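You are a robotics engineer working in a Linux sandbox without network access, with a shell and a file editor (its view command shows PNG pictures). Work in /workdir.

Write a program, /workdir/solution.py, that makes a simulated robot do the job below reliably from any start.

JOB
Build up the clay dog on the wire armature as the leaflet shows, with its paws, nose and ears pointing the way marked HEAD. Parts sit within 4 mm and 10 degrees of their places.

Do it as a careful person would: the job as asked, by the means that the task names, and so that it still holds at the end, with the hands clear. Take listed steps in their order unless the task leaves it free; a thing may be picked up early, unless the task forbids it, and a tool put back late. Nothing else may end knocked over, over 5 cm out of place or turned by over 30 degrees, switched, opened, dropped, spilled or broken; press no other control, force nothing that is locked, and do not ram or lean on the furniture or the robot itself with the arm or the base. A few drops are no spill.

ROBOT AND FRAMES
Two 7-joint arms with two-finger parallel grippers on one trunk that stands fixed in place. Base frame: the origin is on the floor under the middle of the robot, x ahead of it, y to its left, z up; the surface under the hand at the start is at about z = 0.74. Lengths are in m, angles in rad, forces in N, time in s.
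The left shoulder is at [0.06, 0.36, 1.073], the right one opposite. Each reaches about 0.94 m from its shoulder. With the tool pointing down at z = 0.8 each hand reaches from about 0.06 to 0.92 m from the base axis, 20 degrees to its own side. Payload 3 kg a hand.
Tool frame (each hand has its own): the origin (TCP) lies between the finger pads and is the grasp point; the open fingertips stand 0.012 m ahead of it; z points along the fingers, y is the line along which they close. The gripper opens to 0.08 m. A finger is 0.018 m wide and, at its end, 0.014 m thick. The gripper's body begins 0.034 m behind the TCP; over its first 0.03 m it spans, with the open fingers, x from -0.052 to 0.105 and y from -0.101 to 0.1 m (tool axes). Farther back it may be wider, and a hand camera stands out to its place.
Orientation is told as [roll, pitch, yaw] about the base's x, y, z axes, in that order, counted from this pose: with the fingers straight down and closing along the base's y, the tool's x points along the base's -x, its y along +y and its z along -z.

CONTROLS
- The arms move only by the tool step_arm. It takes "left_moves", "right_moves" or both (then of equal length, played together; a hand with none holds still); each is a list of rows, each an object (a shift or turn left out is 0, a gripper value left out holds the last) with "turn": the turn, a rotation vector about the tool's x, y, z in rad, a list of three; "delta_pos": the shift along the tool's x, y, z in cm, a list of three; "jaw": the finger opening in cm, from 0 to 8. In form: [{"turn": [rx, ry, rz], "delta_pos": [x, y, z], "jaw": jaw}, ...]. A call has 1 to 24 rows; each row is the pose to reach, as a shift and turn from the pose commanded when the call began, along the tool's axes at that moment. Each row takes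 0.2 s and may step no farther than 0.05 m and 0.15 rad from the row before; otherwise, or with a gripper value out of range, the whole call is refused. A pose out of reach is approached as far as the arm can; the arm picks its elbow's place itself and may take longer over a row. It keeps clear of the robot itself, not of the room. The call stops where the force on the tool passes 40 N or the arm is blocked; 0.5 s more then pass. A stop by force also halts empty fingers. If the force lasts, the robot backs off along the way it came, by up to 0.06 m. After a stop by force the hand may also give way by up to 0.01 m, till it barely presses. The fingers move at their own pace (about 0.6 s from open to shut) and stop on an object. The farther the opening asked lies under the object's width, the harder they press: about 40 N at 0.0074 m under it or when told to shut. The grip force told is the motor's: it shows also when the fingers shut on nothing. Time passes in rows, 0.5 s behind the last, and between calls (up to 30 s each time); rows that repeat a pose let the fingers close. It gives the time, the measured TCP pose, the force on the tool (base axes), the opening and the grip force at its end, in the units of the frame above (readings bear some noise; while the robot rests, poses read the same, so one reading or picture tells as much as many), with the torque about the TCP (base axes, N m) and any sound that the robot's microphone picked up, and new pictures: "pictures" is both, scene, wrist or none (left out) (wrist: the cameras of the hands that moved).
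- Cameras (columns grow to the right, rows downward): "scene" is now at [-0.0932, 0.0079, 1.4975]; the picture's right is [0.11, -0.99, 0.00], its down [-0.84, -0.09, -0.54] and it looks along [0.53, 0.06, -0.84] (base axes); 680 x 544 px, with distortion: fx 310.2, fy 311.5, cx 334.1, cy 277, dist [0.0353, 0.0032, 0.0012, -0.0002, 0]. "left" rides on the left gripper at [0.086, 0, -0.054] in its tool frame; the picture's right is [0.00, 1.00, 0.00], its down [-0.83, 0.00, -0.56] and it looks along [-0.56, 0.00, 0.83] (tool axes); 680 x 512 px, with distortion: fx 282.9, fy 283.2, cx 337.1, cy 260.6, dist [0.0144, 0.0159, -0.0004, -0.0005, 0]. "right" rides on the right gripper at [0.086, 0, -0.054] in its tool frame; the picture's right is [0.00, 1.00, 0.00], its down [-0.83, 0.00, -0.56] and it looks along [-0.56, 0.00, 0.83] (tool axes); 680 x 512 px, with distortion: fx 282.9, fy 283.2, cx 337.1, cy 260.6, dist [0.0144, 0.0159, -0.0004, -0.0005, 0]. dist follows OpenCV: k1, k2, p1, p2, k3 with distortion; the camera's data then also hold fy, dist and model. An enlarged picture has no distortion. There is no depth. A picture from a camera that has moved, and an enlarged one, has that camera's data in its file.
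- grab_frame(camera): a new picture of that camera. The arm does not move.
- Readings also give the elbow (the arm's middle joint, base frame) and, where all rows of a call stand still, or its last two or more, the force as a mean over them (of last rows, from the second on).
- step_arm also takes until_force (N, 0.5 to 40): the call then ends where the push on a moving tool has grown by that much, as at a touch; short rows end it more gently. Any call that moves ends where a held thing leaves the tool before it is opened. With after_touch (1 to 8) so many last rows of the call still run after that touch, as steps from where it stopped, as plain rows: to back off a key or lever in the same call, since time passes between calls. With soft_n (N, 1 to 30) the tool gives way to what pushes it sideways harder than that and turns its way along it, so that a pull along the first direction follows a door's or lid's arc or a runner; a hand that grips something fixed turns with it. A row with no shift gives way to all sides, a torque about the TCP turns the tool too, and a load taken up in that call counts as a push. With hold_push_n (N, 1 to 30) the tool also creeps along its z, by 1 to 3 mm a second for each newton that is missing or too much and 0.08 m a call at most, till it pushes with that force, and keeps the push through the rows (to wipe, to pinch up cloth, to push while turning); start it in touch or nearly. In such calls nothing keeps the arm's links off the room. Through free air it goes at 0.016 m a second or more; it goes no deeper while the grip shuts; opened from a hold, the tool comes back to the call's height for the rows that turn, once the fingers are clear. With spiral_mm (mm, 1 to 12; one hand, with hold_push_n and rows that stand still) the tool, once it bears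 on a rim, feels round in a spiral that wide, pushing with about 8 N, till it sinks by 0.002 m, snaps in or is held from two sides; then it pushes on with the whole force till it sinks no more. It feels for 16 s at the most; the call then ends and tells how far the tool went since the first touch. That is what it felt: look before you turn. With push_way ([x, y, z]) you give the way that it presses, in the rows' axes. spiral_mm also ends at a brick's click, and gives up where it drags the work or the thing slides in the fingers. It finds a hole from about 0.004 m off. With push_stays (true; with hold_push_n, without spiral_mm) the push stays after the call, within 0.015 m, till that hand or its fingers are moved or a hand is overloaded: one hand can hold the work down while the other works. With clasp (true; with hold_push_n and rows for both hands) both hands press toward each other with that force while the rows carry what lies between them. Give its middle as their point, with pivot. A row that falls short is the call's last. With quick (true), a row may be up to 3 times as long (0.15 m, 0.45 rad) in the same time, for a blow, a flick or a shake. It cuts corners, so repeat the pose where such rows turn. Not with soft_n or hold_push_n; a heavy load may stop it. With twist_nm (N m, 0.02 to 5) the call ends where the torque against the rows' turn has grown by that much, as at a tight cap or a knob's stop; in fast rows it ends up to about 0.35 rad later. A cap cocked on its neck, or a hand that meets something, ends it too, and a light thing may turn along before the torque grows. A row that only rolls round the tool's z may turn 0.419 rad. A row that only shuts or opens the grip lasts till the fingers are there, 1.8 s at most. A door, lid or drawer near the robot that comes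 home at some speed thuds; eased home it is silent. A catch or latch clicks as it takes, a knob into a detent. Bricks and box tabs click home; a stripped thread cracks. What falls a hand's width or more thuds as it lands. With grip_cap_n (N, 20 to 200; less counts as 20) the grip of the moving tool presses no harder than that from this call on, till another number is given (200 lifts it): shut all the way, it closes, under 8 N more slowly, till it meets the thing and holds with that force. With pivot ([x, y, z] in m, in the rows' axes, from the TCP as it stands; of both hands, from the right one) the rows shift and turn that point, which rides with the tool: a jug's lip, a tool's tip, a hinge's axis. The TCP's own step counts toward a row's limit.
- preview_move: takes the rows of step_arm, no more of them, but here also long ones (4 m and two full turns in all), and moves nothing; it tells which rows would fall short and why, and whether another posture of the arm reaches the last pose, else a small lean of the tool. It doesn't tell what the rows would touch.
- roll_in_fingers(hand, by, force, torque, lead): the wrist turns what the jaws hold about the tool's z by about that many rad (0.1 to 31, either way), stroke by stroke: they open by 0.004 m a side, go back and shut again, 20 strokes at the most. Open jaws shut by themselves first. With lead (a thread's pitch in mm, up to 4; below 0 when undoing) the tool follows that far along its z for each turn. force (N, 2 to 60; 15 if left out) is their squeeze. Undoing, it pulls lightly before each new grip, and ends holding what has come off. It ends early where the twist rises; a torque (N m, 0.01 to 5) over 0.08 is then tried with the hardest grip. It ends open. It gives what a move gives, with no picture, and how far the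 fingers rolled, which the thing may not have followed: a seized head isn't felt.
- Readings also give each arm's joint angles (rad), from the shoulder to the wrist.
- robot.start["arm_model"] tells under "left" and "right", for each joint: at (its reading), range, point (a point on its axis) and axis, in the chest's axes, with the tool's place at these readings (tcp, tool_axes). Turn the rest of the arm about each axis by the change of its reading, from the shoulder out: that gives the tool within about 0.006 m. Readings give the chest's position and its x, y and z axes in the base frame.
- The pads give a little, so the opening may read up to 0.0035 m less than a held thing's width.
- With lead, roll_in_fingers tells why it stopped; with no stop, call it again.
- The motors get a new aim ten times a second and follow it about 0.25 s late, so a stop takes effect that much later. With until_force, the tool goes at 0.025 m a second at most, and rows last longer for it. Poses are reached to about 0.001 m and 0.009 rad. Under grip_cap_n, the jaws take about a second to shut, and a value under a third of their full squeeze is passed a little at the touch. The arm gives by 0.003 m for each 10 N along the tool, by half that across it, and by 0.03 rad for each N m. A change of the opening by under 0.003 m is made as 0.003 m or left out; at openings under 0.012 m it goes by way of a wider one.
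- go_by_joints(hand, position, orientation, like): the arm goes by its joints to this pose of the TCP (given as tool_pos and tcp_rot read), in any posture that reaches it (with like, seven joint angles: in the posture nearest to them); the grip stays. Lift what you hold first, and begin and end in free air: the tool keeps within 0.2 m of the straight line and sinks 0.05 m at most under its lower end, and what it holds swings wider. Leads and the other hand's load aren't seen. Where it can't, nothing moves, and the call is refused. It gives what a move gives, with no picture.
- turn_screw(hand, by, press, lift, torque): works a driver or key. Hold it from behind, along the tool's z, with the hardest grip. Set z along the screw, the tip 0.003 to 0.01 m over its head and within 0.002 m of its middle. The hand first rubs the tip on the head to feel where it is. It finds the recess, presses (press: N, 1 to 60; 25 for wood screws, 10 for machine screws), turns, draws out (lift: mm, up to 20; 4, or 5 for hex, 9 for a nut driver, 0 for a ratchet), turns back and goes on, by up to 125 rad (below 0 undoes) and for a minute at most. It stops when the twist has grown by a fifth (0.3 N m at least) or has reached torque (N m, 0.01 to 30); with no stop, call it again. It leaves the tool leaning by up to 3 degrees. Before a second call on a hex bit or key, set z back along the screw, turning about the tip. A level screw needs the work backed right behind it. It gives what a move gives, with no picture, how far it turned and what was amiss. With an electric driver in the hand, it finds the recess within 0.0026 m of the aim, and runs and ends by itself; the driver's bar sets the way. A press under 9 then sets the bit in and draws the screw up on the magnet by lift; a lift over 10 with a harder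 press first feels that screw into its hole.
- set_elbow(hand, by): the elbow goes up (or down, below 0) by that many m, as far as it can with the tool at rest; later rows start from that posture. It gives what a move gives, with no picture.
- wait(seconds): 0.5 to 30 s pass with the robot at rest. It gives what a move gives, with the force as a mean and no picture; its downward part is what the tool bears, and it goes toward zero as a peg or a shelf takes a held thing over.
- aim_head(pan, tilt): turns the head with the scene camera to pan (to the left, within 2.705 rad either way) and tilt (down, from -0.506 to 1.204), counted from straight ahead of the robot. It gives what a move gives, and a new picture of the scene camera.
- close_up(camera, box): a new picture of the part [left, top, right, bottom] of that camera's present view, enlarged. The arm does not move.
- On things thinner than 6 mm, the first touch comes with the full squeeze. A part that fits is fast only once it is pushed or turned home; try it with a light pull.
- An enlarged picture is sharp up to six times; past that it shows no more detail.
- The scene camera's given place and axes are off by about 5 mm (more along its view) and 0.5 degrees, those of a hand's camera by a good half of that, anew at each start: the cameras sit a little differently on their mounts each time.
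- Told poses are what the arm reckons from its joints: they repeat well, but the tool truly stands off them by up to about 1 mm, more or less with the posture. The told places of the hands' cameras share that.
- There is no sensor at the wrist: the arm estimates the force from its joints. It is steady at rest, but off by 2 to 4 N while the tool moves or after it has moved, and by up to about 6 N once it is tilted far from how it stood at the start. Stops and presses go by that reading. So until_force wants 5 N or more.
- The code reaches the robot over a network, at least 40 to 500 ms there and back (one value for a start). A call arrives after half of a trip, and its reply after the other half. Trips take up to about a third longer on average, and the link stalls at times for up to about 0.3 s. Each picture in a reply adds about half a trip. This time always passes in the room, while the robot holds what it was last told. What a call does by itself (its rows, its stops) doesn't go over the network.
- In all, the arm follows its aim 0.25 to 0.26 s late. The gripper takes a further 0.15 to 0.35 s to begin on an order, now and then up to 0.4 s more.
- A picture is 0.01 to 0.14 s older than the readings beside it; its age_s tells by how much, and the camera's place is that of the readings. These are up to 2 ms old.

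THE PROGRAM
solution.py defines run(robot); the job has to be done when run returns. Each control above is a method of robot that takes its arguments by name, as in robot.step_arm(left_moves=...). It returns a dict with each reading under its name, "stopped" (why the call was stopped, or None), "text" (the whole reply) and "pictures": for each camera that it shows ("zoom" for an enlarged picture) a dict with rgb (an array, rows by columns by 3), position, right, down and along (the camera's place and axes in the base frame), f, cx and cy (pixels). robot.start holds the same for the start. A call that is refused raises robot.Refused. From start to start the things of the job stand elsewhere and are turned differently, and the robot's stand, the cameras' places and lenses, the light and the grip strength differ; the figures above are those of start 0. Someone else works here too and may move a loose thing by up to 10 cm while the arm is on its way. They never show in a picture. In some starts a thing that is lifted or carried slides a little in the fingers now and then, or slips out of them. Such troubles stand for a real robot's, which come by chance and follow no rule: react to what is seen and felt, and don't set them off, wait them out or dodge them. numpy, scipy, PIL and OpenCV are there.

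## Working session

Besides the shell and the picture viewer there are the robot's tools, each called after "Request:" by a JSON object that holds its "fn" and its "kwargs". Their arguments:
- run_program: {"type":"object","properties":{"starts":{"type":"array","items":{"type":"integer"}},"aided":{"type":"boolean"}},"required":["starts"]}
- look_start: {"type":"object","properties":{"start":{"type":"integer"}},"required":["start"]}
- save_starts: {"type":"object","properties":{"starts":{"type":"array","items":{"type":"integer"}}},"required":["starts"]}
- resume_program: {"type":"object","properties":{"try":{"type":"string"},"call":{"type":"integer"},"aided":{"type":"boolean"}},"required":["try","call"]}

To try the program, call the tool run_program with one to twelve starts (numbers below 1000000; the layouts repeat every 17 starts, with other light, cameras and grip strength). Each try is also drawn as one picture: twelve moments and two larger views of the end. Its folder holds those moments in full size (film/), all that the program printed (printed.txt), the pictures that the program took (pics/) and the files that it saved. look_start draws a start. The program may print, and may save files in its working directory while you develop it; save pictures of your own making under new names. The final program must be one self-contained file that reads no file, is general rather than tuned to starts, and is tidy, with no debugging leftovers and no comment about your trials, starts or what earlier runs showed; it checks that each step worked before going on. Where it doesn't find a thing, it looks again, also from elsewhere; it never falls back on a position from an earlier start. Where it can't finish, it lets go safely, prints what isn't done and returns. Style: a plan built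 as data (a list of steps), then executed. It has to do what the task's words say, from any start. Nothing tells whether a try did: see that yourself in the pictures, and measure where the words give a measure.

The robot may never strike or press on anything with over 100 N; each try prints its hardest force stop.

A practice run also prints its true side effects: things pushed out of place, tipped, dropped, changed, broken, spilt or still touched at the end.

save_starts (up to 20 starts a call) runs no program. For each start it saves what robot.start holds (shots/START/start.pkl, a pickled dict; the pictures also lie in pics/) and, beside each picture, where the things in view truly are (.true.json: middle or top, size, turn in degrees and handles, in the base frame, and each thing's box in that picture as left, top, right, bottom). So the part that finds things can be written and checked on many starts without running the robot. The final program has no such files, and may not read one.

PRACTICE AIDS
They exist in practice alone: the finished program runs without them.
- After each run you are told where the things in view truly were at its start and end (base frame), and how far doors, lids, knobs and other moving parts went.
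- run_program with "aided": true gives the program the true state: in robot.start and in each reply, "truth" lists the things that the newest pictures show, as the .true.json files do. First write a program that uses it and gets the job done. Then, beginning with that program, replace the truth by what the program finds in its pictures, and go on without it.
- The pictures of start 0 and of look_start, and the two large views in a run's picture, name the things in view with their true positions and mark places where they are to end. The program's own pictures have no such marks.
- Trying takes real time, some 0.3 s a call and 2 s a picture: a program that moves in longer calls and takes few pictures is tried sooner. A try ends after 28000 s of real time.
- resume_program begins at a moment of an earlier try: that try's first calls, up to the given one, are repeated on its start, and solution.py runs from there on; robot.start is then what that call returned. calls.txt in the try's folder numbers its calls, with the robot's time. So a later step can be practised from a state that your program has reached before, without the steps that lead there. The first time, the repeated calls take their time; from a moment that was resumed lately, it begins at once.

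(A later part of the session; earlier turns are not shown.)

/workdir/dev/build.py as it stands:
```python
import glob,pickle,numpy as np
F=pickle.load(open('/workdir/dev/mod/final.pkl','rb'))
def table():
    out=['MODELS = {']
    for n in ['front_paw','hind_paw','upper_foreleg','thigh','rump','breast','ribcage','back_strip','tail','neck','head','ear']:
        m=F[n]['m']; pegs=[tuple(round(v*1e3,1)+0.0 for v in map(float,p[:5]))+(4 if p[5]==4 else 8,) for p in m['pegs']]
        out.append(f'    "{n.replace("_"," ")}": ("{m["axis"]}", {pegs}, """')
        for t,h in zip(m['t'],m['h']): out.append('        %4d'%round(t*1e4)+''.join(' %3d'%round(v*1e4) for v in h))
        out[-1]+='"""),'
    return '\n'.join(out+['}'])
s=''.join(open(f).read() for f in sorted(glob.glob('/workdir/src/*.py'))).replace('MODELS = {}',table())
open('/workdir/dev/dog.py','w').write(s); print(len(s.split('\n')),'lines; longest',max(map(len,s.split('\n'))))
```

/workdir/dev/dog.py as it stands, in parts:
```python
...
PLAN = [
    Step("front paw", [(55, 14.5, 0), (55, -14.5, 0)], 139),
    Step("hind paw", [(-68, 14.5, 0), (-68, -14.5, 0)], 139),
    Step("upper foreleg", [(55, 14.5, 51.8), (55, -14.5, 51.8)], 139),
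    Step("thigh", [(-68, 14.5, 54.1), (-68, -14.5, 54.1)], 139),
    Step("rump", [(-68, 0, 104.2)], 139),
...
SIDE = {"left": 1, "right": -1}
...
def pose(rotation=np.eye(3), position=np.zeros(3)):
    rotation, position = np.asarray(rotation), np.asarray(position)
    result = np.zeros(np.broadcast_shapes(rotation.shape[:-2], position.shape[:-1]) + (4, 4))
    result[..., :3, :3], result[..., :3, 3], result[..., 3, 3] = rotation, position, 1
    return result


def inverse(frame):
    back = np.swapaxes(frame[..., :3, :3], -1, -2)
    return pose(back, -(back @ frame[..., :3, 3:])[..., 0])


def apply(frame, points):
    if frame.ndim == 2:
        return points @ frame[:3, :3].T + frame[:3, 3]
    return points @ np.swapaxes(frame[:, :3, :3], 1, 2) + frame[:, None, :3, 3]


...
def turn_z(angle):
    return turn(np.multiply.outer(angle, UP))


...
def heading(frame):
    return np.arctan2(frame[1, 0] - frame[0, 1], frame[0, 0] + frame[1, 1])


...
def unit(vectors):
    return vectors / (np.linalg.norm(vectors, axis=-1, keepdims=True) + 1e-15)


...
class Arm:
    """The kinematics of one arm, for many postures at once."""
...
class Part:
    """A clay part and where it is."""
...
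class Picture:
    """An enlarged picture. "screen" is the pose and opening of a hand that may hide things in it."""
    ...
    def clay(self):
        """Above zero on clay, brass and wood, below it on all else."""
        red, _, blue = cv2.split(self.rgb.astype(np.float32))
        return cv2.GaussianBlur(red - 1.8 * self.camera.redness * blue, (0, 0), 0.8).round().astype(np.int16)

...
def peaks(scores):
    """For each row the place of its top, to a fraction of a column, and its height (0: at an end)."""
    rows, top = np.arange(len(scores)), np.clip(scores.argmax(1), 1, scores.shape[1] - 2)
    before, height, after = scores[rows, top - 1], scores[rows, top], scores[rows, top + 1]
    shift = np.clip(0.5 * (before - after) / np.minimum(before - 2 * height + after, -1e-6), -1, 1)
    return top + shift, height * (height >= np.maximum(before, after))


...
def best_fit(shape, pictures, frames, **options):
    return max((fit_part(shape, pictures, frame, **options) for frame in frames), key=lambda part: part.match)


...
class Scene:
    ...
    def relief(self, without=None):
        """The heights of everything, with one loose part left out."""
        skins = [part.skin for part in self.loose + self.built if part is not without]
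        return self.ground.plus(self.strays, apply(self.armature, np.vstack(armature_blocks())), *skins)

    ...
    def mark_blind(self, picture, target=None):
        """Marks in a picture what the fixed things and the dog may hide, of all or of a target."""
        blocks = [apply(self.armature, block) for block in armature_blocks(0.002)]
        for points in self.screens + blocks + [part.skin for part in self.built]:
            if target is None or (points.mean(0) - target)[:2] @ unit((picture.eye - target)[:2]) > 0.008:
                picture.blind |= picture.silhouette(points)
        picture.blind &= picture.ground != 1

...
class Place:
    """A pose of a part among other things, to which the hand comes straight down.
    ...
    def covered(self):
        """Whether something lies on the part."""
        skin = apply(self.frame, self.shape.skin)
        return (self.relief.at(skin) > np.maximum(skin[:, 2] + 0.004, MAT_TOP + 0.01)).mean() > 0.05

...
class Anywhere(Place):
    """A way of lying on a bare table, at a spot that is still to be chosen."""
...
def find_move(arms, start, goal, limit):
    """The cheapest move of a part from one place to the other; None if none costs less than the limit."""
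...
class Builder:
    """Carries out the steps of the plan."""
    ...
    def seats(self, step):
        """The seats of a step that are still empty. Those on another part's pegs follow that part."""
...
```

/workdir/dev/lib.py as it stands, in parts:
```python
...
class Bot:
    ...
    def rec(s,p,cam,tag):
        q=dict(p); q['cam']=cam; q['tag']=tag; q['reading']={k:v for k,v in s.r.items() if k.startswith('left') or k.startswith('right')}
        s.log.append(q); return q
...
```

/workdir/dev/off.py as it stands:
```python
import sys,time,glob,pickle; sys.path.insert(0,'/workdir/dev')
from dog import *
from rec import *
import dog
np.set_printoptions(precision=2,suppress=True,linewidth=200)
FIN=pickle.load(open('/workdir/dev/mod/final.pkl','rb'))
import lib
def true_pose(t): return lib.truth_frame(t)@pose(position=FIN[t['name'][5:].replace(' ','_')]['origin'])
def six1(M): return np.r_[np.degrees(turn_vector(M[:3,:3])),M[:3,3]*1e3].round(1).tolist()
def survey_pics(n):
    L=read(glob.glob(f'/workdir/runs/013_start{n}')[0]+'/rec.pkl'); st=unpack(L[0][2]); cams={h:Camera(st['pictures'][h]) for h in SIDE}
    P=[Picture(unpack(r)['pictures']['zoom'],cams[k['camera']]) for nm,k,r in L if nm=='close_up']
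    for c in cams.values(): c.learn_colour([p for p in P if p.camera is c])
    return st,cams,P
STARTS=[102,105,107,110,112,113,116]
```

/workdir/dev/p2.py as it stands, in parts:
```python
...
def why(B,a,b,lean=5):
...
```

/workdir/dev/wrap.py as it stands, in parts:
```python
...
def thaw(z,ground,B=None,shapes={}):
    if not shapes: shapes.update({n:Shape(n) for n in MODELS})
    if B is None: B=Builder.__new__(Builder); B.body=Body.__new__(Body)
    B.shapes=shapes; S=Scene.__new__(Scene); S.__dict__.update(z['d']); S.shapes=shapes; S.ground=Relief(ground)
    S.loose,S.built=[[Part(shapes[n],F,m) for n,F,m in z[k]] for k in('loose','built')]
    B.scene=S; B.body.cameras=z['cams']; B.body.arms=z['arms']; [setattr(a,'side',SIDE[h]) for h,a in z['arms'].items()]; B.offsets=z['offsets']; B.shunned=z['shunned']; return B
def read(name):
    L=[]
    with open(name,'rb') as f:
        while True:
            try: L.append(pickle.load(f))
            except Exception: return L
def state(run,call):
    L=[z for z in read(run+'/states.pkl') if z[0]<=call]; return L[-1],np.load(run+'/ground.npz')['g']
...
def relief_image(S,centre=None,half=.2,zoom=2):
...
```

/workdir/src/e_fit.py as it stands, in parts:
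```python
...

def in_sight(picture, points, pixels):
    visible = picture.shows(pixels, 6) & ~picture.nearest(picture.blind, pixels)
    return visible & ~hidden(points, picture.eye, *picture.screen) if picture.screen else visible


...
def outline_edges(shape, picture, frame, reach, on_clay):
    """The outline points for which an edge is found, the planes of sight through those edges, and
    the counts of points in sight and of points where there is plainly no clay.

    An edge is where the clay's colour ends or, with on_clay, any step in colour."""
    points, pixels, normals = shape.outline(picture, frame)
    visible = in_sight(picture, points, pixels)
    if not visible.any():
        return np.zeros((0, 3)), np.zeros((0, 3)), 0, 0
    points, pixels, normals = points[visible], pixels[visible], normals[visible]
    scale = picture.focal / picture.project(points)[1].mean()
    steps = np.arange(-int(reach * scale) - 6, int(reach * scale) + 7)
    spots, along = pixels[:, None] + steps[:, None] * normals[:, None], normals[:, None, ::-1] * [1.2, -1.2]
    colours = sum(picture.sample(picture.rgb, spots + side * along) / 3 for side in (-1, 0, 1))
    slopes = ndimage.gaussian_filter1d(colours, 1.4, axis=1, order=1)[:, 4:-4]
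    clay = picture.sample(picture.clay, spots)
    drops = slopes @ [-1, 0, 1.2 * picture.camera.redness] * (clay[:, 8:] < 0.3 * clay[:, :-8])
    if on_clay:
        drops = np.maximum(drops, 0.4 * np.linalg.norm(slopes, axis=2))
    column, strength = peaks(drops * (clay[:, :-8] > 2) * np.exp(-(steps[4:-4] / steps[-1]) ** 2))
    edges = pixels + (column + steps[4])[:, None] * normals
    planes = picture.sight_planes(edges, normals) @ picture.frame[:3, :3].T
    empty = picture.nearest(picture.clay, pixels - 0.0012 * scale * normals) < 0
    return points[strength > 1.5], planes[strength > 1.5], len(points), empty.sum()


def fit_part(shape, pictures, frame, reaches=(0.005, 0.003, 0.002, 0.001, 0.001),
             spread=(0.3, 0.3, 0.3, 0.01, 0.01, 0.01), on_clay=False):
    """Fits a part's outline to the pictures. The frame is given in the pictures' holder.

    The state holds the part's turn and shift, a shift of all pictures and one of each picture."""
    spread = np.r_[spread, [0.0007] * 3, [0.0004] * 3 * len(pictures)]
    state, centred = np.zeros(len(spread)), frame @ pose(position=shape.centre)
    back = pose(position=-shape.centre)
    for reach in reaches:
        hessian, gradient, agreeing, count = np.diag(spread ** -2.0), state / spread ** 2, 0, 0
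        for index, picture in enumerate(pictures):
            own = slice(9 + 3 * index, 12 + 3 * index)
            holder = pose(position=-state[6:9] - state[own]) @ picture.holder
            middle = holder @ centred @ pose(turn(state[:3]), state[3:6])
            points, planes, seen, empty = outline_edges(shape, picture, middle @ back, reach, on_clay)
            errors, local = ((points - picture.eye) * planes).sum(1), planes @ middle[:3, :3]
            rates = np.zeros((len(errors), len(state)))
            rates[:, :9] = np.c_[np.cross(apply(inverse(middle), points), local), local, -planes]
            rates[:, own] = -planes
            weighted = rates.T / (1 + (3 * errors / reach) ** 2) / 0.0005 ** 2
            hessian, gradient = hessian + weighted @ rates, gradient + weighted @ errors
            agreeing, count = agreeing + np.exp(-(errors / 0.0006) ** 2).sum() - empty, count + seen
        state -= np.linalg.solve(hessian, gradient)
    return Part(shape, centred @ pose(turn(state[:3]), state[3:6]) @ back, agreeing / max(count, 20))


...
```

View /workdir/v/a.png

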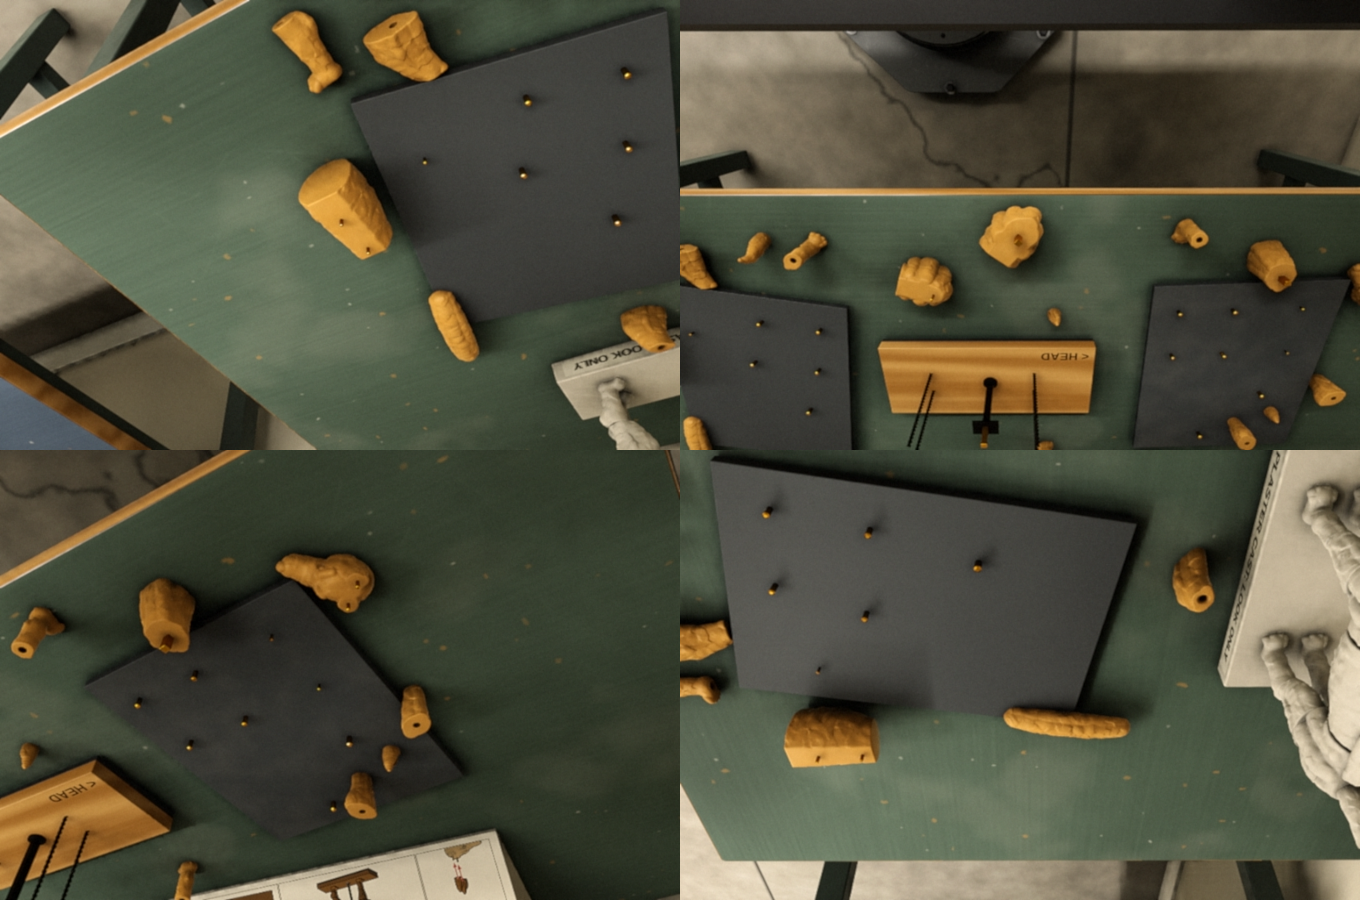

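```bash
cd /workdir/dev; cat > p5.py <<'E'
from off import *
from p2 import why
import p1,wrap
def load(n):
    S,st=pickle.load(open(f'/tmp/scene{n}.pkl','rb'))
    B=Builder.__new__(Builder); B.scene=S; B.shunned=[]; B.body=type('b',(),dict(arms={h:Arm(st,h) for h in SIDE})); return B
def upto(B,name):
    S=B.scene
    for step in PLAN:
        if step.part==name: return step
        for s in B.seats(step): S.built.append(Part(S.shapes[step.part],s))
        S.loose=[p for p in S.loose if p.shape.name!=step.part]
if __name__=='__main__':
    B=load(107); step=upto(B,'thigh'); S=B.scene
    p=[p for p in S.loose if p.shape.name=='thigh' and p.centre[0]>.7][0]
    a=Place(p.shape,p.frame,S.relief(p)); print(a.covered())
    for R,f in p.shape.rests:
        print('rest',R[2].round(2),round(f,2)); why(B,a,Anywhere(p.shape,R),8)
E
python3 p5.py 2>&1 | cut -c1-250
```

```text
False
rest [-0.25 -0.95  0.18] 0.79
axes, grips, free pick, free seat, both [  56. 2728.    0.  106.    0.    0.]
rest [-0.26  0.96  0.14] 0.79
axes, grips, free pick, free seat, both [  52. 2615.  112.  123.    0.    0.]
rest [ 0.  0. -1.] 0.51
axes, grips, free pick, free seat, both [  848. 40229.   500. 26128.   500.    40.]
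3.5 - w36 | (0.761 -0.146) up180 tilt-30 roll +0 az  -3 c0.0 drop0 | (0.555 0.000) up180 tilt-30 roll +0 az  97 c0.0 drop0 C2.7  [1.4 t0 c0 inf] [inf t0 c0 0.0] [5.3 t0 c0 inf] [1.9 t0 c0 0.0]
3.6 - w35 | (0.761 -0.146) up180 tilt-30 roll +0 az   4 c0.0 drop0 | (0.555 0.000) up180 tilt-30 roll +0 az 105 c0.0 drop0 C2.8  [inf t0 c0 inf] [3.5 t0 c0 0.0] [5.9 t0 c0 inf] [1.0 t0 c0 0.0]
3.6 - w37 | (0.761 -0.146) up180 tilt-30 roll +0 az -11 c0.0 drop0 | (0.555 0.000) up180 tilt-30 roll +0 az  90 c0.0 drop0 C2.8  [1.2 t0 c0 0.6] [inf t0 c0 0.0] [4.3 t0 c0 2.1] [3.2 t0 c0 0.0]
3.7 - w31 | (0.761 -0.146) up180 tilt-30 roll +0 az -18 c0.0 drop0 | (0.555 0.000) up180 tilt-30 roll -0 az  83 c0.0 drop0 C2.9  [0.8 t0 c0 0.4] [inf t0 c0 0.0] [3.5 t0 c0 1.7] [4.7 t0 c0 0.0]
3.9 - w32 | (0.761 -0.146) up180 tilt-15 roll +0 az -11 c0.0 drop0 | (0.555 0.000) up180 tilt-15 roll +0 az  90 c0.0 drop0 C3.7  [inf t0 c0 inf] [inf t0 c0 0.0] [0.6 t0 c0 0.3] [1.0 t0 c0 0.0]
3.9 - w32 | (0.761 -0.146) up180 tilt-15 roll +0 az  -3 c0.0 drop0 | (0.555 0.000) up180 tilt-15 roll +0 az  97 c0.0 drop0 C3.7  [inf t0 c0 inf] [inf t0 c0 0.0] [0.7 t0 c0 0.3] [0.7 t0 c0 0.0]
4.0 - w35 | (0.761 -0.146) up180 tilt-30 roll +0 az  12 c0.0 drop0 | (0.555 0.000) up180 tilt-30 roll +0 az 112 c0.0 drop0 C3.1  [inf t0 c0 inf] [2.3 t0 c0 0.0] [6.4 t0 c0 inf] [0.7 t0 c0 0.0]
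4.6 - w31 | (0.761 -0.146) up180 tilt-15 roll +0 az   4 c0.0 drop0 | (0.555 0.000) up180 tilt-15 roll +0 az 105 c0.0 drop0 C4.4  [inf t0 c0 inf] [3.7 t0 c0 0.0] [0.7 t0 c0 0.4] [0.4 t0 c0 0.0]
6.3 - w32 | (0.761 -0.146) up180 tilt+60 roll -0 az 177 c0.0 drop0 | (0.555 0.000) up180 tilt+60 roll -0 az -83 c0.0 drop0 C3.3  [2.7 t1 c0 inf] [0.9 t0 c0 0.0] [6.2 t0 c0 inf] [2.4 t0 c0 0.0]
6.3 - w28 | (0.761 -0.146) up180 tilt+45 roll -0 az-153 c0.0 drop0 | (0.555 0.000) up180 tilt+45 roll -0 az -53 c0.0 drop0 C4.6  [inf t0 c0 inf] [1.2 t0 c0 0.0] [9.7 t0 c0 inf] [0.9 t0 c0 0.0]
rest [0. 0. 1.] 0.17
axes, grips, free pick, free seat, both [0. 0. 0. 0. 0. 0.]
rest [0.17 0.98 0.11] 0.22
axes, grips, free pick, free seat, both [  56. 3329.  237.  122.    0.    0.]
rest [ 0.33 -0.94  0.09] 0.3
axes, grips, free pick, free seat, both [  56. 2635.    0.  101.    0.    0.]
rest [ 0.96 -0.26  0.11] 0.13
axes, grips, free pick, free seat, both [  52. 4499.    0. 1227.    0.    0.]
rest [0.99 0.   0.11] 0.12
axes, grips, free pick, free seat, both [  52. 4991.    0. 1288.    0.    0.]
```

```bash
cd /workdir/dev; cat > p6.py <<'E'
from p5 import *
for n in (105,110):
    B=load(n); step=upto(B,'ear'); S=B.scene
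    for p in S.loose:
      print(n,p.centre.round(3).tolist(),p.frame[2,:3].round(2).tolist(),p.match)
      cv2.imwrite(f'/workdir/v/e{n}_{int(p.frame[2,2]<.5)}_{int(p.centre[0]*100)}.png',wrap.relief_image(S,p.centre,.12,2))
    for R,f in p.shape.rests:
        t=Anywhere(p.shape,R)
        print('rest',R[2].round(2).tolist(),round(f,2),[(lambda m:m and round(m.cost,1))(find_move(B.body.arms,Place(p.shape,p.frame,S.relief(p)),t,24)) for p in S.loose],[(lambda m:m and round(m.cost,1))(find_move(B.body.arms,t,Place(p.shape,s,S.relief(),.003),24)) for s in B.seats(step)])
E
python3 p6.py 2>&1 | cut -c1-250; ls ../v/e1*; cat /tmp/p1b.txt | tail -n +12
```

```text
105 [0.379, 0.222, 0.747] [0.27, 0.94, -0.19] 0.818992629172913
105 [0.561, 0.21, 0.763] [-0.01, 0.01, 1.0] 0.9378551588976378
rest [-0.9, -0.23, -0.37] 0.79 [None, None] [None, None]
rest [-0.71, 0.71, -0.07] 0.12 [None, None] [np.float64(9.7), np.float64(10.5)]
rest [-0.47, -0.84, -0.27] 0.79 [None, None] [None, np.float64(5.9)]
rest [0.0, 0.0, 1.0] 0.57 [None, np.float64(1.4)] [np.float64(1.3), np.float64(1.3)]
rest [0.5, -0.86, -0.09] 0.51 [None, None] [np.float64(8.9), np.float64(8.6)]
rest [0.5, 0.86, -0.13] 0.79 [np.float64(4.6), None] [np.float64(11.3), None]
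rest [0.71, -0.71, -0.04] 0.13 [None, None] [None, np.float64(8.8)]
rest [0.87, -0.5, 0.0] 0.12 [None, None] [None, np.float64(7.4)]
rest [0.7, 0.7, -0.1] 0.13 [None, None] [None, None]
rest [1.0, 0.0, 0.08] 0.12 [None, None] [np.float64(8.2), np.float64(8.2)]
rest [0.96, 0.26, 0.06] 0.13 [None, None] [np.float64(6.5), None]
110 [0.383, 0.47, 0.751] [0.01, -0.01, 1.0] 0.9174523589100848
110 [0.28, 0.212, 0.751] [-0.01, 0.01, 1.0] 0.9149302108725464
rest [-0.9, -0.23, -0.37] 0.79 [None, None] [None, None]
rest [-0.71, 0.71, -0.07] 0.12 [None, None] [np.float64(10.0), np.float64(10.8)]
rest [-0.47, -0.84, -0.27] 0.79 [None, None] [None, np.float64(6.0)]
rest [0.0, 0.0, 1.0] 0.57 [np.float64(2.1), None] [np.float64(1.3), np.float64(1.2)]
rest [0.5, -0.86, -0.09] 0.51 [None, None] [np.float64(8.9), np.float64(8.6)]
rest [0.5, 0.86, -0.13] 0.79 [None, None] [None, None]
rest [0.71, -0.71, -0.04] 0.13 [None, None] [None, np.float64(8.4)]
rest [0.87, -0.5, 0.0] 0.12 [None, None] [None, np.float64(7.4)]
rest [0.7, 0.7, -0.1] 0.13 [None, None] [None, None]
rest [1.0, 0.0, 0.08] 0.12 [None, None] [np.float64(8.2), np.float64(8.1)]
rest [0.96, 0.26, 0.06] 0.13 [None, None] [np.float64(6.7), None]
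../v/e105_0_56.png
../v/e105_1_37.png
../v/e110_0_27.png
../v/e110_0_38.png
112
 ear           STAGE  6.7s 7.6 l w10 | (0.69 0.20) up  0 tilt+15 roll -0 az 148 c0.0 drop0 | (0.40 -0.13) up  0 tilt+15 roll +0 az 148 c0.0 drop0
 ear           seat   1.2s 1.7 l w15 | (0.40 -0.13) up  0 tilt +0 roll +0 az-115 c0.0 drop0 | (0.56 0.07) up  0 tilt +0 roll +0 az -38 c0.0 drop0
 cpu 220.600668856
113
 hind paw      seat   3.1s 7.4 r w16 | (0.49 -0.26) up  0 tilt+30 roll +0 az  81 c0.0 drop0 | (0.66 -0.02) up  0 tilt+30 roll +0 az -75 c2.5 drop10
 thigh         STAGE  6.2s 7.4 r w51 | (0.64 -0.33) up 87 tilt-26 roll-11 az 178 c2.2 drop0 | (0.52 0.17) up 80 tilt+15 roll -3 az  93 c0.0 drop0
 thigh         seat   0.4s 8.7 r w39 | (0.52 0.17) up 80 tilt+50 roll +0 az 176 c0.0 drop0 | (0.63 -0.02) up  0 tilt-30 roll +0 az 165 c2.5 drop10
 cpu 273.034631702
116
 front paw     STAGE 14.5s 1.2 r w16 | (0.42 0.15) up  0 tilt+15 roll -0 az 135 c0.0 drop0 | (0.51 -0.29) up  0 tilt+15 roll +0 az -45 c0.0 drop0
 front paw     seat   2.4s 6.5 l w16 | (0.51 -0.29) up  0 tilt+30 roll +0 az 150 c0.0 drop0 | (0.56 0.11) up  0 tilt+30 roll +0 az  53 c2.5 drop10
```

```bash
cd /workdir/dev; cat > i1.py <<'E'
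from off import *
import wrap,re
from PIL import Image
def run_pics(run):
    L=wrap.read(run+'/rec.pkl'); files=sorted(glob.glob(run+'/pics/*_zoom.png'),key=lambda f:int(f.split('/')[-1].split('_')[0]))
    idx=[i for i,(nm,k,r) in enumerate(L) if nm=='close_up']; assert len(idx)==len(files),(len(idx),len(files))
    return L,dict(zip(idx,files))
def picture(L,F,i,cams):
    nm,k,r=L[i]; s=dict(r['pictures']['zoom']); s['rgb']=np.array(Image.open(F[i]).convert('RGB')); return Picture(s,cams[k['camera']])
def inspections(run):
    L,F=run_pics(run); out=[]
    for line in open(run+'/log.txt'):
        m=re.match(r'(\d+) \S+ \S+ inspect (.*?) (\[.*\]) (\S+)',line)
        if m:
            n=int(m[1]); (c,name,z),g=wrap.state(run,n-1); B=wrap.thaw(z,g); idx=[i for i in F if i<=n][-5:]
            P=[picture(L,F,i,z['cams']) for i in idx]
            mid=np.linalg.lstsq(np.vstack([np.eye(3)-np.outer(w,w) for w in ways(P)]),np.concatenate([(np.eye(3)-np.outer(w,w))@p.eye for w,p in zip(ways(P),P)]),rcond=None)[0]
            T=[t for i in idx for t in (L[i][2].get('truth') or []) if t['name']=='clay '+m[2]]
            yield n,m[2],eval(m[3]),B,P,T,mid
def ways(P): return [unit(p.frame[:3,:3]@np.r_[(p.size/2-p.centre)/p.focal,1]) for p in P]
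if __name__=='__main__':
  for n,name,res,B,P,T,mid in inspections(sys.argv[1]):
    S=B.scene; shape=S.shapes[name]; step=[s for s in PLAN if s.part==name][0]
    seat=min(B.seats(step),key=lambda s:np.linalg.norm(apply(s,shape.centre)-mid))
    t=min(T,key=lambda t:np.linalg.norm(np.array(t['centre'])-mid)) if T else None
    for p in P: S.mark_blind(p,apply(seat,shape.centre))
    s=''
    for oc in (True,False):
        q=best_fit(shape,P,seat@pose(turn_z(np.radians([0,-15,15,-35,35]))),reaches=(0.003,0.002,0.0015,0.001,0.001),spread=(0.02,0.02,0.2,0.0015,0.0015,0.0015),on_clay=oc)
        s+=' %s %.2f'%(six1(inverse(seat)@q.frame),q.match)
    print(n,name,'true',t and (t['yaw']+90,t['tilt']),s,flush=True)
E
python3 i1.py ../runs/014_start112 2>&1 | cut -c1-250
```

```text
255 front paw true (2.0, 0)  [0.0, -0.1, 4.4, 0.0, 0.1, 0.4] 0.67 [0.0, 0.4, 3.8, -0.5, 0.2, 1.0] 0.18
318 front paw true (8.0, 0)  [0.0, 0.0, 9.4, 0.5, -0.6, 0.6] 0.72 [0.2, -0.1, 9.1, 0.3, -0.3, 1.0] 0.18
347 front paw true (5.0, 0)  [0.0, 0.0, 5.5, 0.7, -0.1, 0.4] 0.72 [0.1, 0.6, 5.6, 0.0, 0.2, 0.8] 0.18
376 front paw true (1.0, 0)  [0.1, -0.1, 1.9, 0.8, -0.3, 0.4] 0.73 [0.2, -0.1, 2.6, 0.5, 0.1, 0.6] 0.17
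455 hind paw true (3.0, 0)  [-0.1, -0.0, 1.6, -0.5, -0.3, 0.6] 0.67 [-0.3, -0.4, 2.5, -0.1, -0.3, 1.0] 0.20
518 hind paw true (2.0, 0)  [0.3, -0.2, -0.6, -0.4, 0.1, 0.5] 0.71 [0.1, -0.0, -0.6, -0.8, -0.0, 0.7] 0.22
596 upper foreleg true (0.0, 0)  [-0.0, -0.1, 0.1, -0.3, -0.2, 0.6] 0.83 [-0.0, -0.2, 0.0, -0.2, -0.1, 0.6] 0.59
657 upper foreleg true (0.0, 0)  [-0.2, -0.2, -0.2, -0.3, 0.4, 0.8] 0.82 [-0.2, -0.3, -0.1, -0.2, 0.5, 0.8] 0.53
734 thigh true (0.0, 0)  [0.1, 0.1, -0.6, -0.6, -0.1, 0.6] 0.78 [0.0, -0.1, -0.3, -0.4, -0.2, 0.6] 0.47
796 thigh true (0.0, 0)  [0.2, 0.2, 0.2, -0.8, -0.0, 0.5] 0.70 [0.1, 0.1, 1.2, -0.6, 0.0, 0.5] 0.37
858 rump true (-1.0, 0)  [0.7, -0.6, -1.0, 0.3, 0.5, 1.0] 0.66 [0.7, -0.6, -1.1, 0.4, 0.3, 0.9] 0.52
919 breast true (1.0, 0)  [-0.1, 0.0, 0.1, -0.0, -0.6, 0.5] 0.70 [-0.2, 0.0, -0.1, -0.1, -0.7, 0.5] 0.54
980 ribcage true (0.0, 0)  [-0.1, -1.6, 0.7, 0.7, -0.7, 0.5] 0.58 [0.8, -1.8, 0.5, 1.5, -0.2, 0.1] 0.29
1040 back strip true (1.0, 0)  [-5.8, 0.6, 0.2, 0.3, -0.4, 0.2] 0.62 [-0.2, 0.0, 0.3, -0.0, -0.3, 0.3] 0.38
1101 tail true (-2.0, 0)  [0.3, 0.2, -1.3, -0.5, 0.1, -0.0] 0.82 [0.2, 0.1, -1.6, -0.5, 0.2, 0.0] 0.63
1163 neck true (-1.0, 0)  [0.2, 0.1, -0.7, -0.6, 0.5, -0.0] 0.80 [0.0, 0.1, -0.7, -0.7, 0.3, -0.1] 0.51
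1225 head true (-1.0, 0)  [-0.2, 0.3, -0.4, 0.8, 0.0, -0.3] 0.76 [-0.3, 0.4, -0.4, 0.7, 0.0, -0.4] 0.57
1302 ear true (-81.0, 0)  [0.0, 0.6, -1.1, -0.2, 0.1, -0.0] 0.85 [0.3, 0.4, -2.7, -0.1, 0.1, 0.0] 0.55
1496 ear true (2.0, 0)  [-0.4, 0.4, 6.4, -0.5, 0.2, 0.0] 0.83 [0.3, 0.4, -1.3, -0.5, 0.4, -0.1] 0.35
1525 ear true (-2.0, 0)  [0.7, 0.2, -8.1, -1.1, 0.3, 0.1] 0.82 [0.1, 0.3, -3.9, -1.1, 0.3, -0.0] 0.39
1554 ear true (10.0, 0)  [0.5, 0.5, 6.8, -0.9, -0.4, 0.1] 0.79 [0.1, 0.3, 8.6, -0.8, -0.5, 0.1] 0.36
1583 ear true (-2.0, 0)  [0.6, 0.3, -6.8, -0.7, -0.6, -0.0] 0.80 [-0.3, 0.3, -1.2, -0.7, -0.7, -0.2] 0.35
```

```bash
cd /workdir/dev; python3 - <<'E'
from i1 import *
L=wrap.read('../runs/014_start112/rec.pkl')
for i in (1290,1298,1302,1496,1583,len(L)-1):
    print(i,[(t['centre'],t['yaw']) for t in L[i][2].get('truth') or [] if t['name']=='clay ear'])
E
ls ../runs/014_start112; tail -c 1500 ../runs/014_start112/printed.txt
```

```text
1290 [([0.688, 0.201, 0.755], -171.0)]
1298 [([0.688, 0.201, 0.755], -171.0)]
1302 [([0.688, 0.201, 0.755], -171.0)]
1496 [([0.56, 0.07, 1.008], -88.0)]
1583 [([0.561, 0.07, 1.008], -92.0)]
1584 [([0.561, 0.07, 1.008], -92.0)]
calls.txt
film
film.png
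ground.npz
log.txt
pics
printed.txt
rec.pkl
solution.py
states.pkl
1322 Trying again, as the left hand did not get there: stopped in row 2 (left hand): the arm was blocked (forearm on something outside); the commanded pose is now the measured one.
1344 Trying again, as the left hand did not get there: stopped in row 2 (left hand): the arm was blocked (forearm on something outside); the commanded pose is now the measured one.
1366 Trying again, as the left hand did not get there: stopped in row 2 (left hand): the arm was blocked (forearm on something outside); the commanded pose is now the measured one.
1388 Trying again, as the left hand did not get there: stopped in row 3 (left hand): the arm was blocked (forearm on something outside); the commanded pose is now the measured one.
1583 The dog is built.
calls 1584 sim 2924 cpu 106 real 1930 rss 374
```

```bash
cd /workdir; python3 - <<'E'
import re
f='src/e_fit.py'; s=open(f).read()
s=s.replace('''    """The outline points for which an edge is found, the planes of sight through those edges, and
    the counts of points in sight and of points where there is plainly no clay.

    An edge is where the clay's colour ends or, with on_clay, any step in colour."""''','''    """For the outline points where an edge is found: the points, the planes of sight through the edges
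    and their weights. Then the counts of points in sight and of points where there is plainly no clay.

    An edge is where the clay's colour ends. With on_clay any other step in colour counts a little."""''')
s=s.replace('return np.zeros((0, 3)), np.zeros((0, 3)), 0, 0','return np.zeros((0, 3)), np.zeros((0, 3)), np.zeros(0), 0, 0')
s=s.replace('''    if on_clay:
        drops = np.maximum(drops, 0.4 * np.linalg.norm(slopes, axis=2))
    column, strength = peaks(drops * (clay[:, :-8] > 2) * np.exp(-(steps[4:-4] / steps[-1]) ** 2))
''','''    likely = (clay[:, :-8] > 2) * np.exp(-(steps[4:-4] / steps[-1]) ** 2)
    column, strength = peaks(drops * likely)
    weights = 1.0 * (strength > 1.5)
    if on_clay:
        other, strength = peaks(np.linalg.norm(slopes, axis=2) * likely)
        column, weights = np.where(weights, column, other), np.maximum(weights, WEAK * (strength > 4))
''')
s=s.replace('return points[strength > 1.5], planes[strength > 1.5], len(points), empty.sum()','return points[weights > 0], planes[weights > 0], weights[weights > 0], len(points), empty.sum()')
s=s.replace('points, planes, seen, empty = outline_edges','points, planes, weights, seen, empty = outline_edges')
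s=s.replace('weighted = rates.T / (1 + (3 * errors / reach) ** 2) / 0.0005 ** 2','weighted = rates.T * weights / (1 + (3 * errors / reach) ** 2) / 0.0005 ** 2')
s=s.replace('def in_sight','WEAK = 0.1\ndef in_sight',1)
open(f,'w').write(s)
E
cd dev; python3 build.py; cat > i2.py <<'E'
from i1 import *
for run in sys.argv[1:]:
  for n,name,res,B,P,T,mid in inspections(run):
    S=B.scene; shape=S.shapes[name]; step=[s for s in PLAN if s.part==name][0]
    seat=min(B.seats(step),key=lambda s:np.linalg.norm(apply(s,shape.centre)-mid))
    t=min(T,key=lambda t:np.linalg.norm(np.array(t['centre'])-mid)) if T else None
    for p in P: S.mark_blind(p,apply(seat,shape.centre))
    s=''
    for w in (1,.3,.1,.03):
        dog.WEAK=w
        q=best_fit(shape,P,seat@pose(turn_z(np.radians([0,-15,15,-35,35]))),reaches=(0.003,0.002,0.0015,0.001,0.001),spread=(0.02,0.02,0.2,0.0015,0.0015,0.0015),on_clay=True)
        s+=' | %5.1f %.2f'%(np.degrees(heading(inverse(S.armature)@q.frame))-(t['yaw']+90 if t else 0),q.match)
    print(n,'%-14s'%name,t and (t['yaw']+90),s,six1(inverse(seat)@q.frame),flush=True)
E
python3 i2.py ../runs/014_start112 ../runs/014_start108 2>&1 | cut -c1-200
```

```text
1751 lines; longest 161
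255 front paw      2.0  |   2.7 0.66 |   1.4 0.66 |   1.4 0.65 |   1.6 0.64 [-0.1, 0.1, 3.6, -0.2, 0.0, 1.0]
318 front paw      8.0  |   1.0 0.71 |  -1.3 0.72 |   1.6 0.70 |   1.2 0.63 [0.1, -0.1, 9.2, 0.4, -0.5, 1.0]
347 front paw      5.0  |   0.2 0.72 |  -2.4 0.72 |   1.0 0.70 |   0.1 0.65 [0.1, 0.4, 5.1, 0.3, 0.0, 0.9]
376 front paw      1.0  |   0.8 0.71 |   1.2 0.73 |   1.3 0.71 |   0.9 0.68 [0.2, -0.1, 1.9, 0.6, -0.1, 0.8]
455 hind paw       3.0  |  -1.4 0.67 |  -1.2 0.67 |  -0.4 0.67 |  -0.5 0.64 [-0.2, -0.1, 2.5, -0.3, -0.3, 1.0]
518 hind paw       2.0  |  -2.8 0.70 |  -2.9 0.70 |  -2.9 0.69 |  -3.3 0.68 [0.2, -0.1, -1.3, -0.7, 0.1, 0.7]
596 upper foreleg  0.0  |   0.2 0.83 |   0.1 0.83 |   0.3 0.83 |   0.4 0.83 [0.0, -0.2, 0.4, -0.2, -0.1, 0.6]
657 upper foreleg  0.0  |  -0.2 0.82 |  -0.2 0.82 |  -0.2 0.82 |  -0.1 0.82 [-0.2, -0.3, -0.1, -0.3, 0.5, 0.8]
734 thigh          0.0  |  -0.6 0.78 |  -0.5 0.77 |  -0.6 0.77 |  -0.6 0.76 [0.0, -0.1, -0.6, -0.4, -0.4, 0.6]
796 thigh          0.0  |   0.2 0.71 |   0.6 0.70 |   0.9 0.70 |   0.9 0.70 [0.0, 0.0, 0.9, -0.6, -0.2, 0.5]
858 rump           -1.0  |   0.0 0.66 |   0.4 0.66 |   0.5 0.66 |  -0.1 0.66 [0.7, -0.6, -1.1, 0.4, 0.3, 0.9]
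919 breast         1.0  |  -0.9 0.69 |  -1.0 0.69 |  -1.1 0.68 |  -1.1 0.68 [-0.2, 0.0, -0.1, -0.1, -0.7, 0.5]
980 ribcage        0.0  |   0.7 0.58 |   0.7 0.57 |   0.6 0.54 |   2.0 0.50 [-0.1, -1.1, 2.0, 0.4, -1.0, 0.3]
1040 back strip     1.0  |  -0.1 0.62 |  -0.1 0.60 |  -0.1 0.60 |  -0.1 0.60 [-0.1, 0.0, 0.2, -0.0, -0.2, 0.3]
1101 tail           -2.0  |  -0.7 0.82 |  -0.2 0.82 |  -0.5 0.82 |  -0.5 0.81 [0.2, 0.1, -1.6, -0.5, 0.2, 0.0]
1163 neck           -1.0  |   0.4 0.80 |   0.4 0.79 |   0.4 0.79 |   0.4 0.79 [0.1, 0.1, -0.7, -0.7, 0.3, -0.1]
1225 head           -1.0  |  -0.1 0.76 |  -0.0 0.75 |  -0.0 0.75 |  -0.0 0.75 [-0.2, 0.4, -0.4, 0.7, 0.0, -0.4]
1302 ear            -81.0  |  78.9 0.85 |  77.0 0.85 |  77.0 0.85 |  77.3 0.85 [0.3, 0.5, -2.7, -0.1, 0.1, 0.0]
1496 ear            2.0  |  -1.2 0.84 |  -1.5 0.83 |   6.3 0.82 |   5.9 0.82 [-0.6, 0.1, 8.9, -0.4, 0.1, -0.0]
1525 ear            -2.0  |  -6.7 0.82 |  -1.6 0.82 |  -3.3 0.81 |  -3.0 0.80 [0.2, 0.2, -4.0, -1.1, 0.3, -0.0]
1554 ear            10.0  |  -3.8 0.80 |  -5.9 0.80 |  -0.0 0.80 |   0.1 0.79 [-0.1, 0.2, 11.2, -0.8, -0.5, 0.0]
1583 ear            -2.0  |  -2.2 0.80 |   4.4 0.78 |  -1.0 0.77 |   7.9 0.77 [-0.9, 0.1, 6.9, -0.6, -0.9, -0.1]
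353 front paw      1.0  |   1.2 0.61 |   1.6 0.60 |   1.2 0.56 |   0.2 0.54 [-0.0, 0.3, 1.2, -0.2, -0.3, 0.1]
516 front paw      1.0  |  -0.8 0.64 |  -0.7 0.65 |  -0.8 0.63 |  -1.3 0.60 [-0.2, -0.4, -0.3, 0.0, 0.2, 0.6]
595 hind paw       -2.0  |   0.3 0.65 |   0.6 0.64 |   0.5 0.64 |   0.6 0.62 [-0.5, 0.1, -1.4, -0.1, 0.3, 0.5]
657 hind paw       3.0  |  -1.7 0.66 |  -2.2 0.66 |  -2.9 0.64 |  -4.3 0.61 [0.1, -0.1, -1.3, -0.2, -0.5, 0.6]
735 upper foreleg  0.0  |  -0.4 0.74 |  -0.2 0.74 |  -0.6 0.74 |  -0.4 0.74 [0.5, -0.2, -0.4, 0.4, 0.0, 0.4]
797 upper foreleg  2.0  |   0.2 0.71 |   0.5 0.70 |  -0.0 0.70 |  -0.1 0.69 [-0.5, -0.1, 1.9, -0.4, -0.2, 0.6]
874 thigh          -1.0  |   0.2 0.75 |   0.6 0.74 |   0.4 0.73 |   0.5 0.73 [0.2, -0.2, -0.5, -0.2, 0.1, 0.6]
935 thigh          -1.0  |   0.4 0.72 |  -0.3 0.71 |  -0.4 0.70 |  -0.1 0.68 [-0.4, -0.6, -1.1, -0.1, -0.7, 0.4]
997 rump           0.0  |   0.3 0.65 |   0.2 0.65 |   0.2 0.63 |   0.2 0.62 [-0.0, 0.0, 0.2, -0.5, 0.3, 1.2]
1058 breast         1.0  |  -0.7 0.66 |  -0.7 0.66 |  -0.8 0.65 |  -0.8 0.65 [-0.2, 0.0, 0.2, 0.6, 0.3, 0.4]
```

```bash
cd /workdir; python3 - <<'E'
f='src/e_fit.py'; s=open(f).read()
s=s.replace('agreeing + np.exp(-(errors / 0.0006) ** 2).sum() - empty','agreeing + weights @ np.exp(-(errors / 0.0006) ** 2) - empty')
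open(f,'w').write(s)
E
cd dev; python3 build.py; sed -i 's/for w in (1,.3,.1,.03)/for w in (.3,.15,.07,.0)/' i2.py; python3 i2.py ../runs/014_start112 ../runs/014_start108 2>&1 | cut -c1-200 | grep -E "paw|ear|strip|rib"
```

```text
1751 lines; longest 161
255 front paw      2.0  |   1.4 0.31 |   1.6 0.24 |   1.4 0.21 |   1.8 0.18 [0.0, 0.4, 3.8, -0.5, 0.2, 1.0]
318 front paw      8.0  |   1.6 0.34 |   1.7 0.26 |   0.8 0.22 |   1.1 0.18 [0.2, -0.1, 9.1, 0.3, -0.3, 1.0]
347 front paw      5.0  |  -2.4 0.34 |   1.0 0.25 |   1.0 0.21 |   0.6 0.18 [0.1, 0.6, 5.6, 0.0, 0.2, 0.8]
376 front paw      1.0  |   1.2 0.33 |   2.2 0.25 |   2.0 0.21 |   1.6 0.17 [0.2, -0.1, 2.6, 0.5, 0.1, 0.6]
455 hind paw       3.0  |  -1.2 0.34 |  -1.3 0.27 |  -0.5 0.23 |  -0.5 0.20 [-0.3, -0.4, 2.5, -0.1, -0.3, 1.0]
518 hind paw       2.0  |  -2.9 0.36 |  -3.3 0.29 |  -3.3 0.26 |  -2.6 0.22 [0.1, -0.0, -0.6, -0.8, -0.0, 0.7]
980 ribcage        0.0  |   0.7 0.35 |   0.7 0.31 |   0.5 0.30 |   0.5 0.29 [0.8, -1.8, 0.5, 1.5, -0.2, 0.1]
1040 back strip     1.0  |  -0.1 0.45 |  -0.1 0.42 |  -0.1 0.39 |  -0.1 0.38 [-0.2, 0.0, 0.3, -0.0, -0.3, 0.3]
1302 ear            -81.0  |  77.0 0.64 |  79.7 0.59 |  77.2 0.57 |  77.3 0.55 [0.3, 0.4, -2.7, -0.1, 0.1, 0.0]
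1496 ear            2.0  |  -4.1 0.50 |  -4.2 0.42 | -13.3 0.39 |  -4.3 0.35 [0.3, 0.4, -1.3, -0.5, 0.4, -0.1]
1525 ear            -2.0  |   2.9 0.51 |   3.3 0.45 |  -3.4 0.41 |  -3.0 0.39 [0.1, 0.3, -3.9, -1.1, 0.3, -0.0]
1554 ear            10.0  |  -2.4 0.49 |  -2.4 0.42 |  -4.9 0.38 |  -2.5 0.36 [0.1, 0.3, 8.6, -0.8, -0.5, 0.1]
1583 ear            -2.0  |  -4.5 0.49 |  -3.8 0.42 |  -3.6 0.39 |  -0.2 0.35 [-0.3, 0.3, -1.2, -0.7, -0.7, -0.2]
353 front paw      1.0  |   1.6 0.21 |   6.8 0.14 |   6.8 0.09 |   5.5 0.06 [0.2, 0.0, 6.5, 0.1, 0.0, 0.1]
516 front paw      1.0  |  -0.7 0.23 |  -0.8 0.14 |  -9.2 0.10 |  -8.6 0.07 [-0.4, -0.3, -7.6, -0.2, -0.0, 0.8]
595 hind paw       -2.0  |   0.6 0.26 |   0.6 0.18 |   0.7 0.13 |   0.4 0.10 [-0.2, 0.1, -1.6, -0.1, 0.6, 0.6]
657 hind paw       3.0  |  -2.2 0.27 |  -2.5 0.19 |  -3.2 0.15 |  -5.1 0.10 [0.4, 0.0, -2.1, -0.3, -0.3, 0.5]
```

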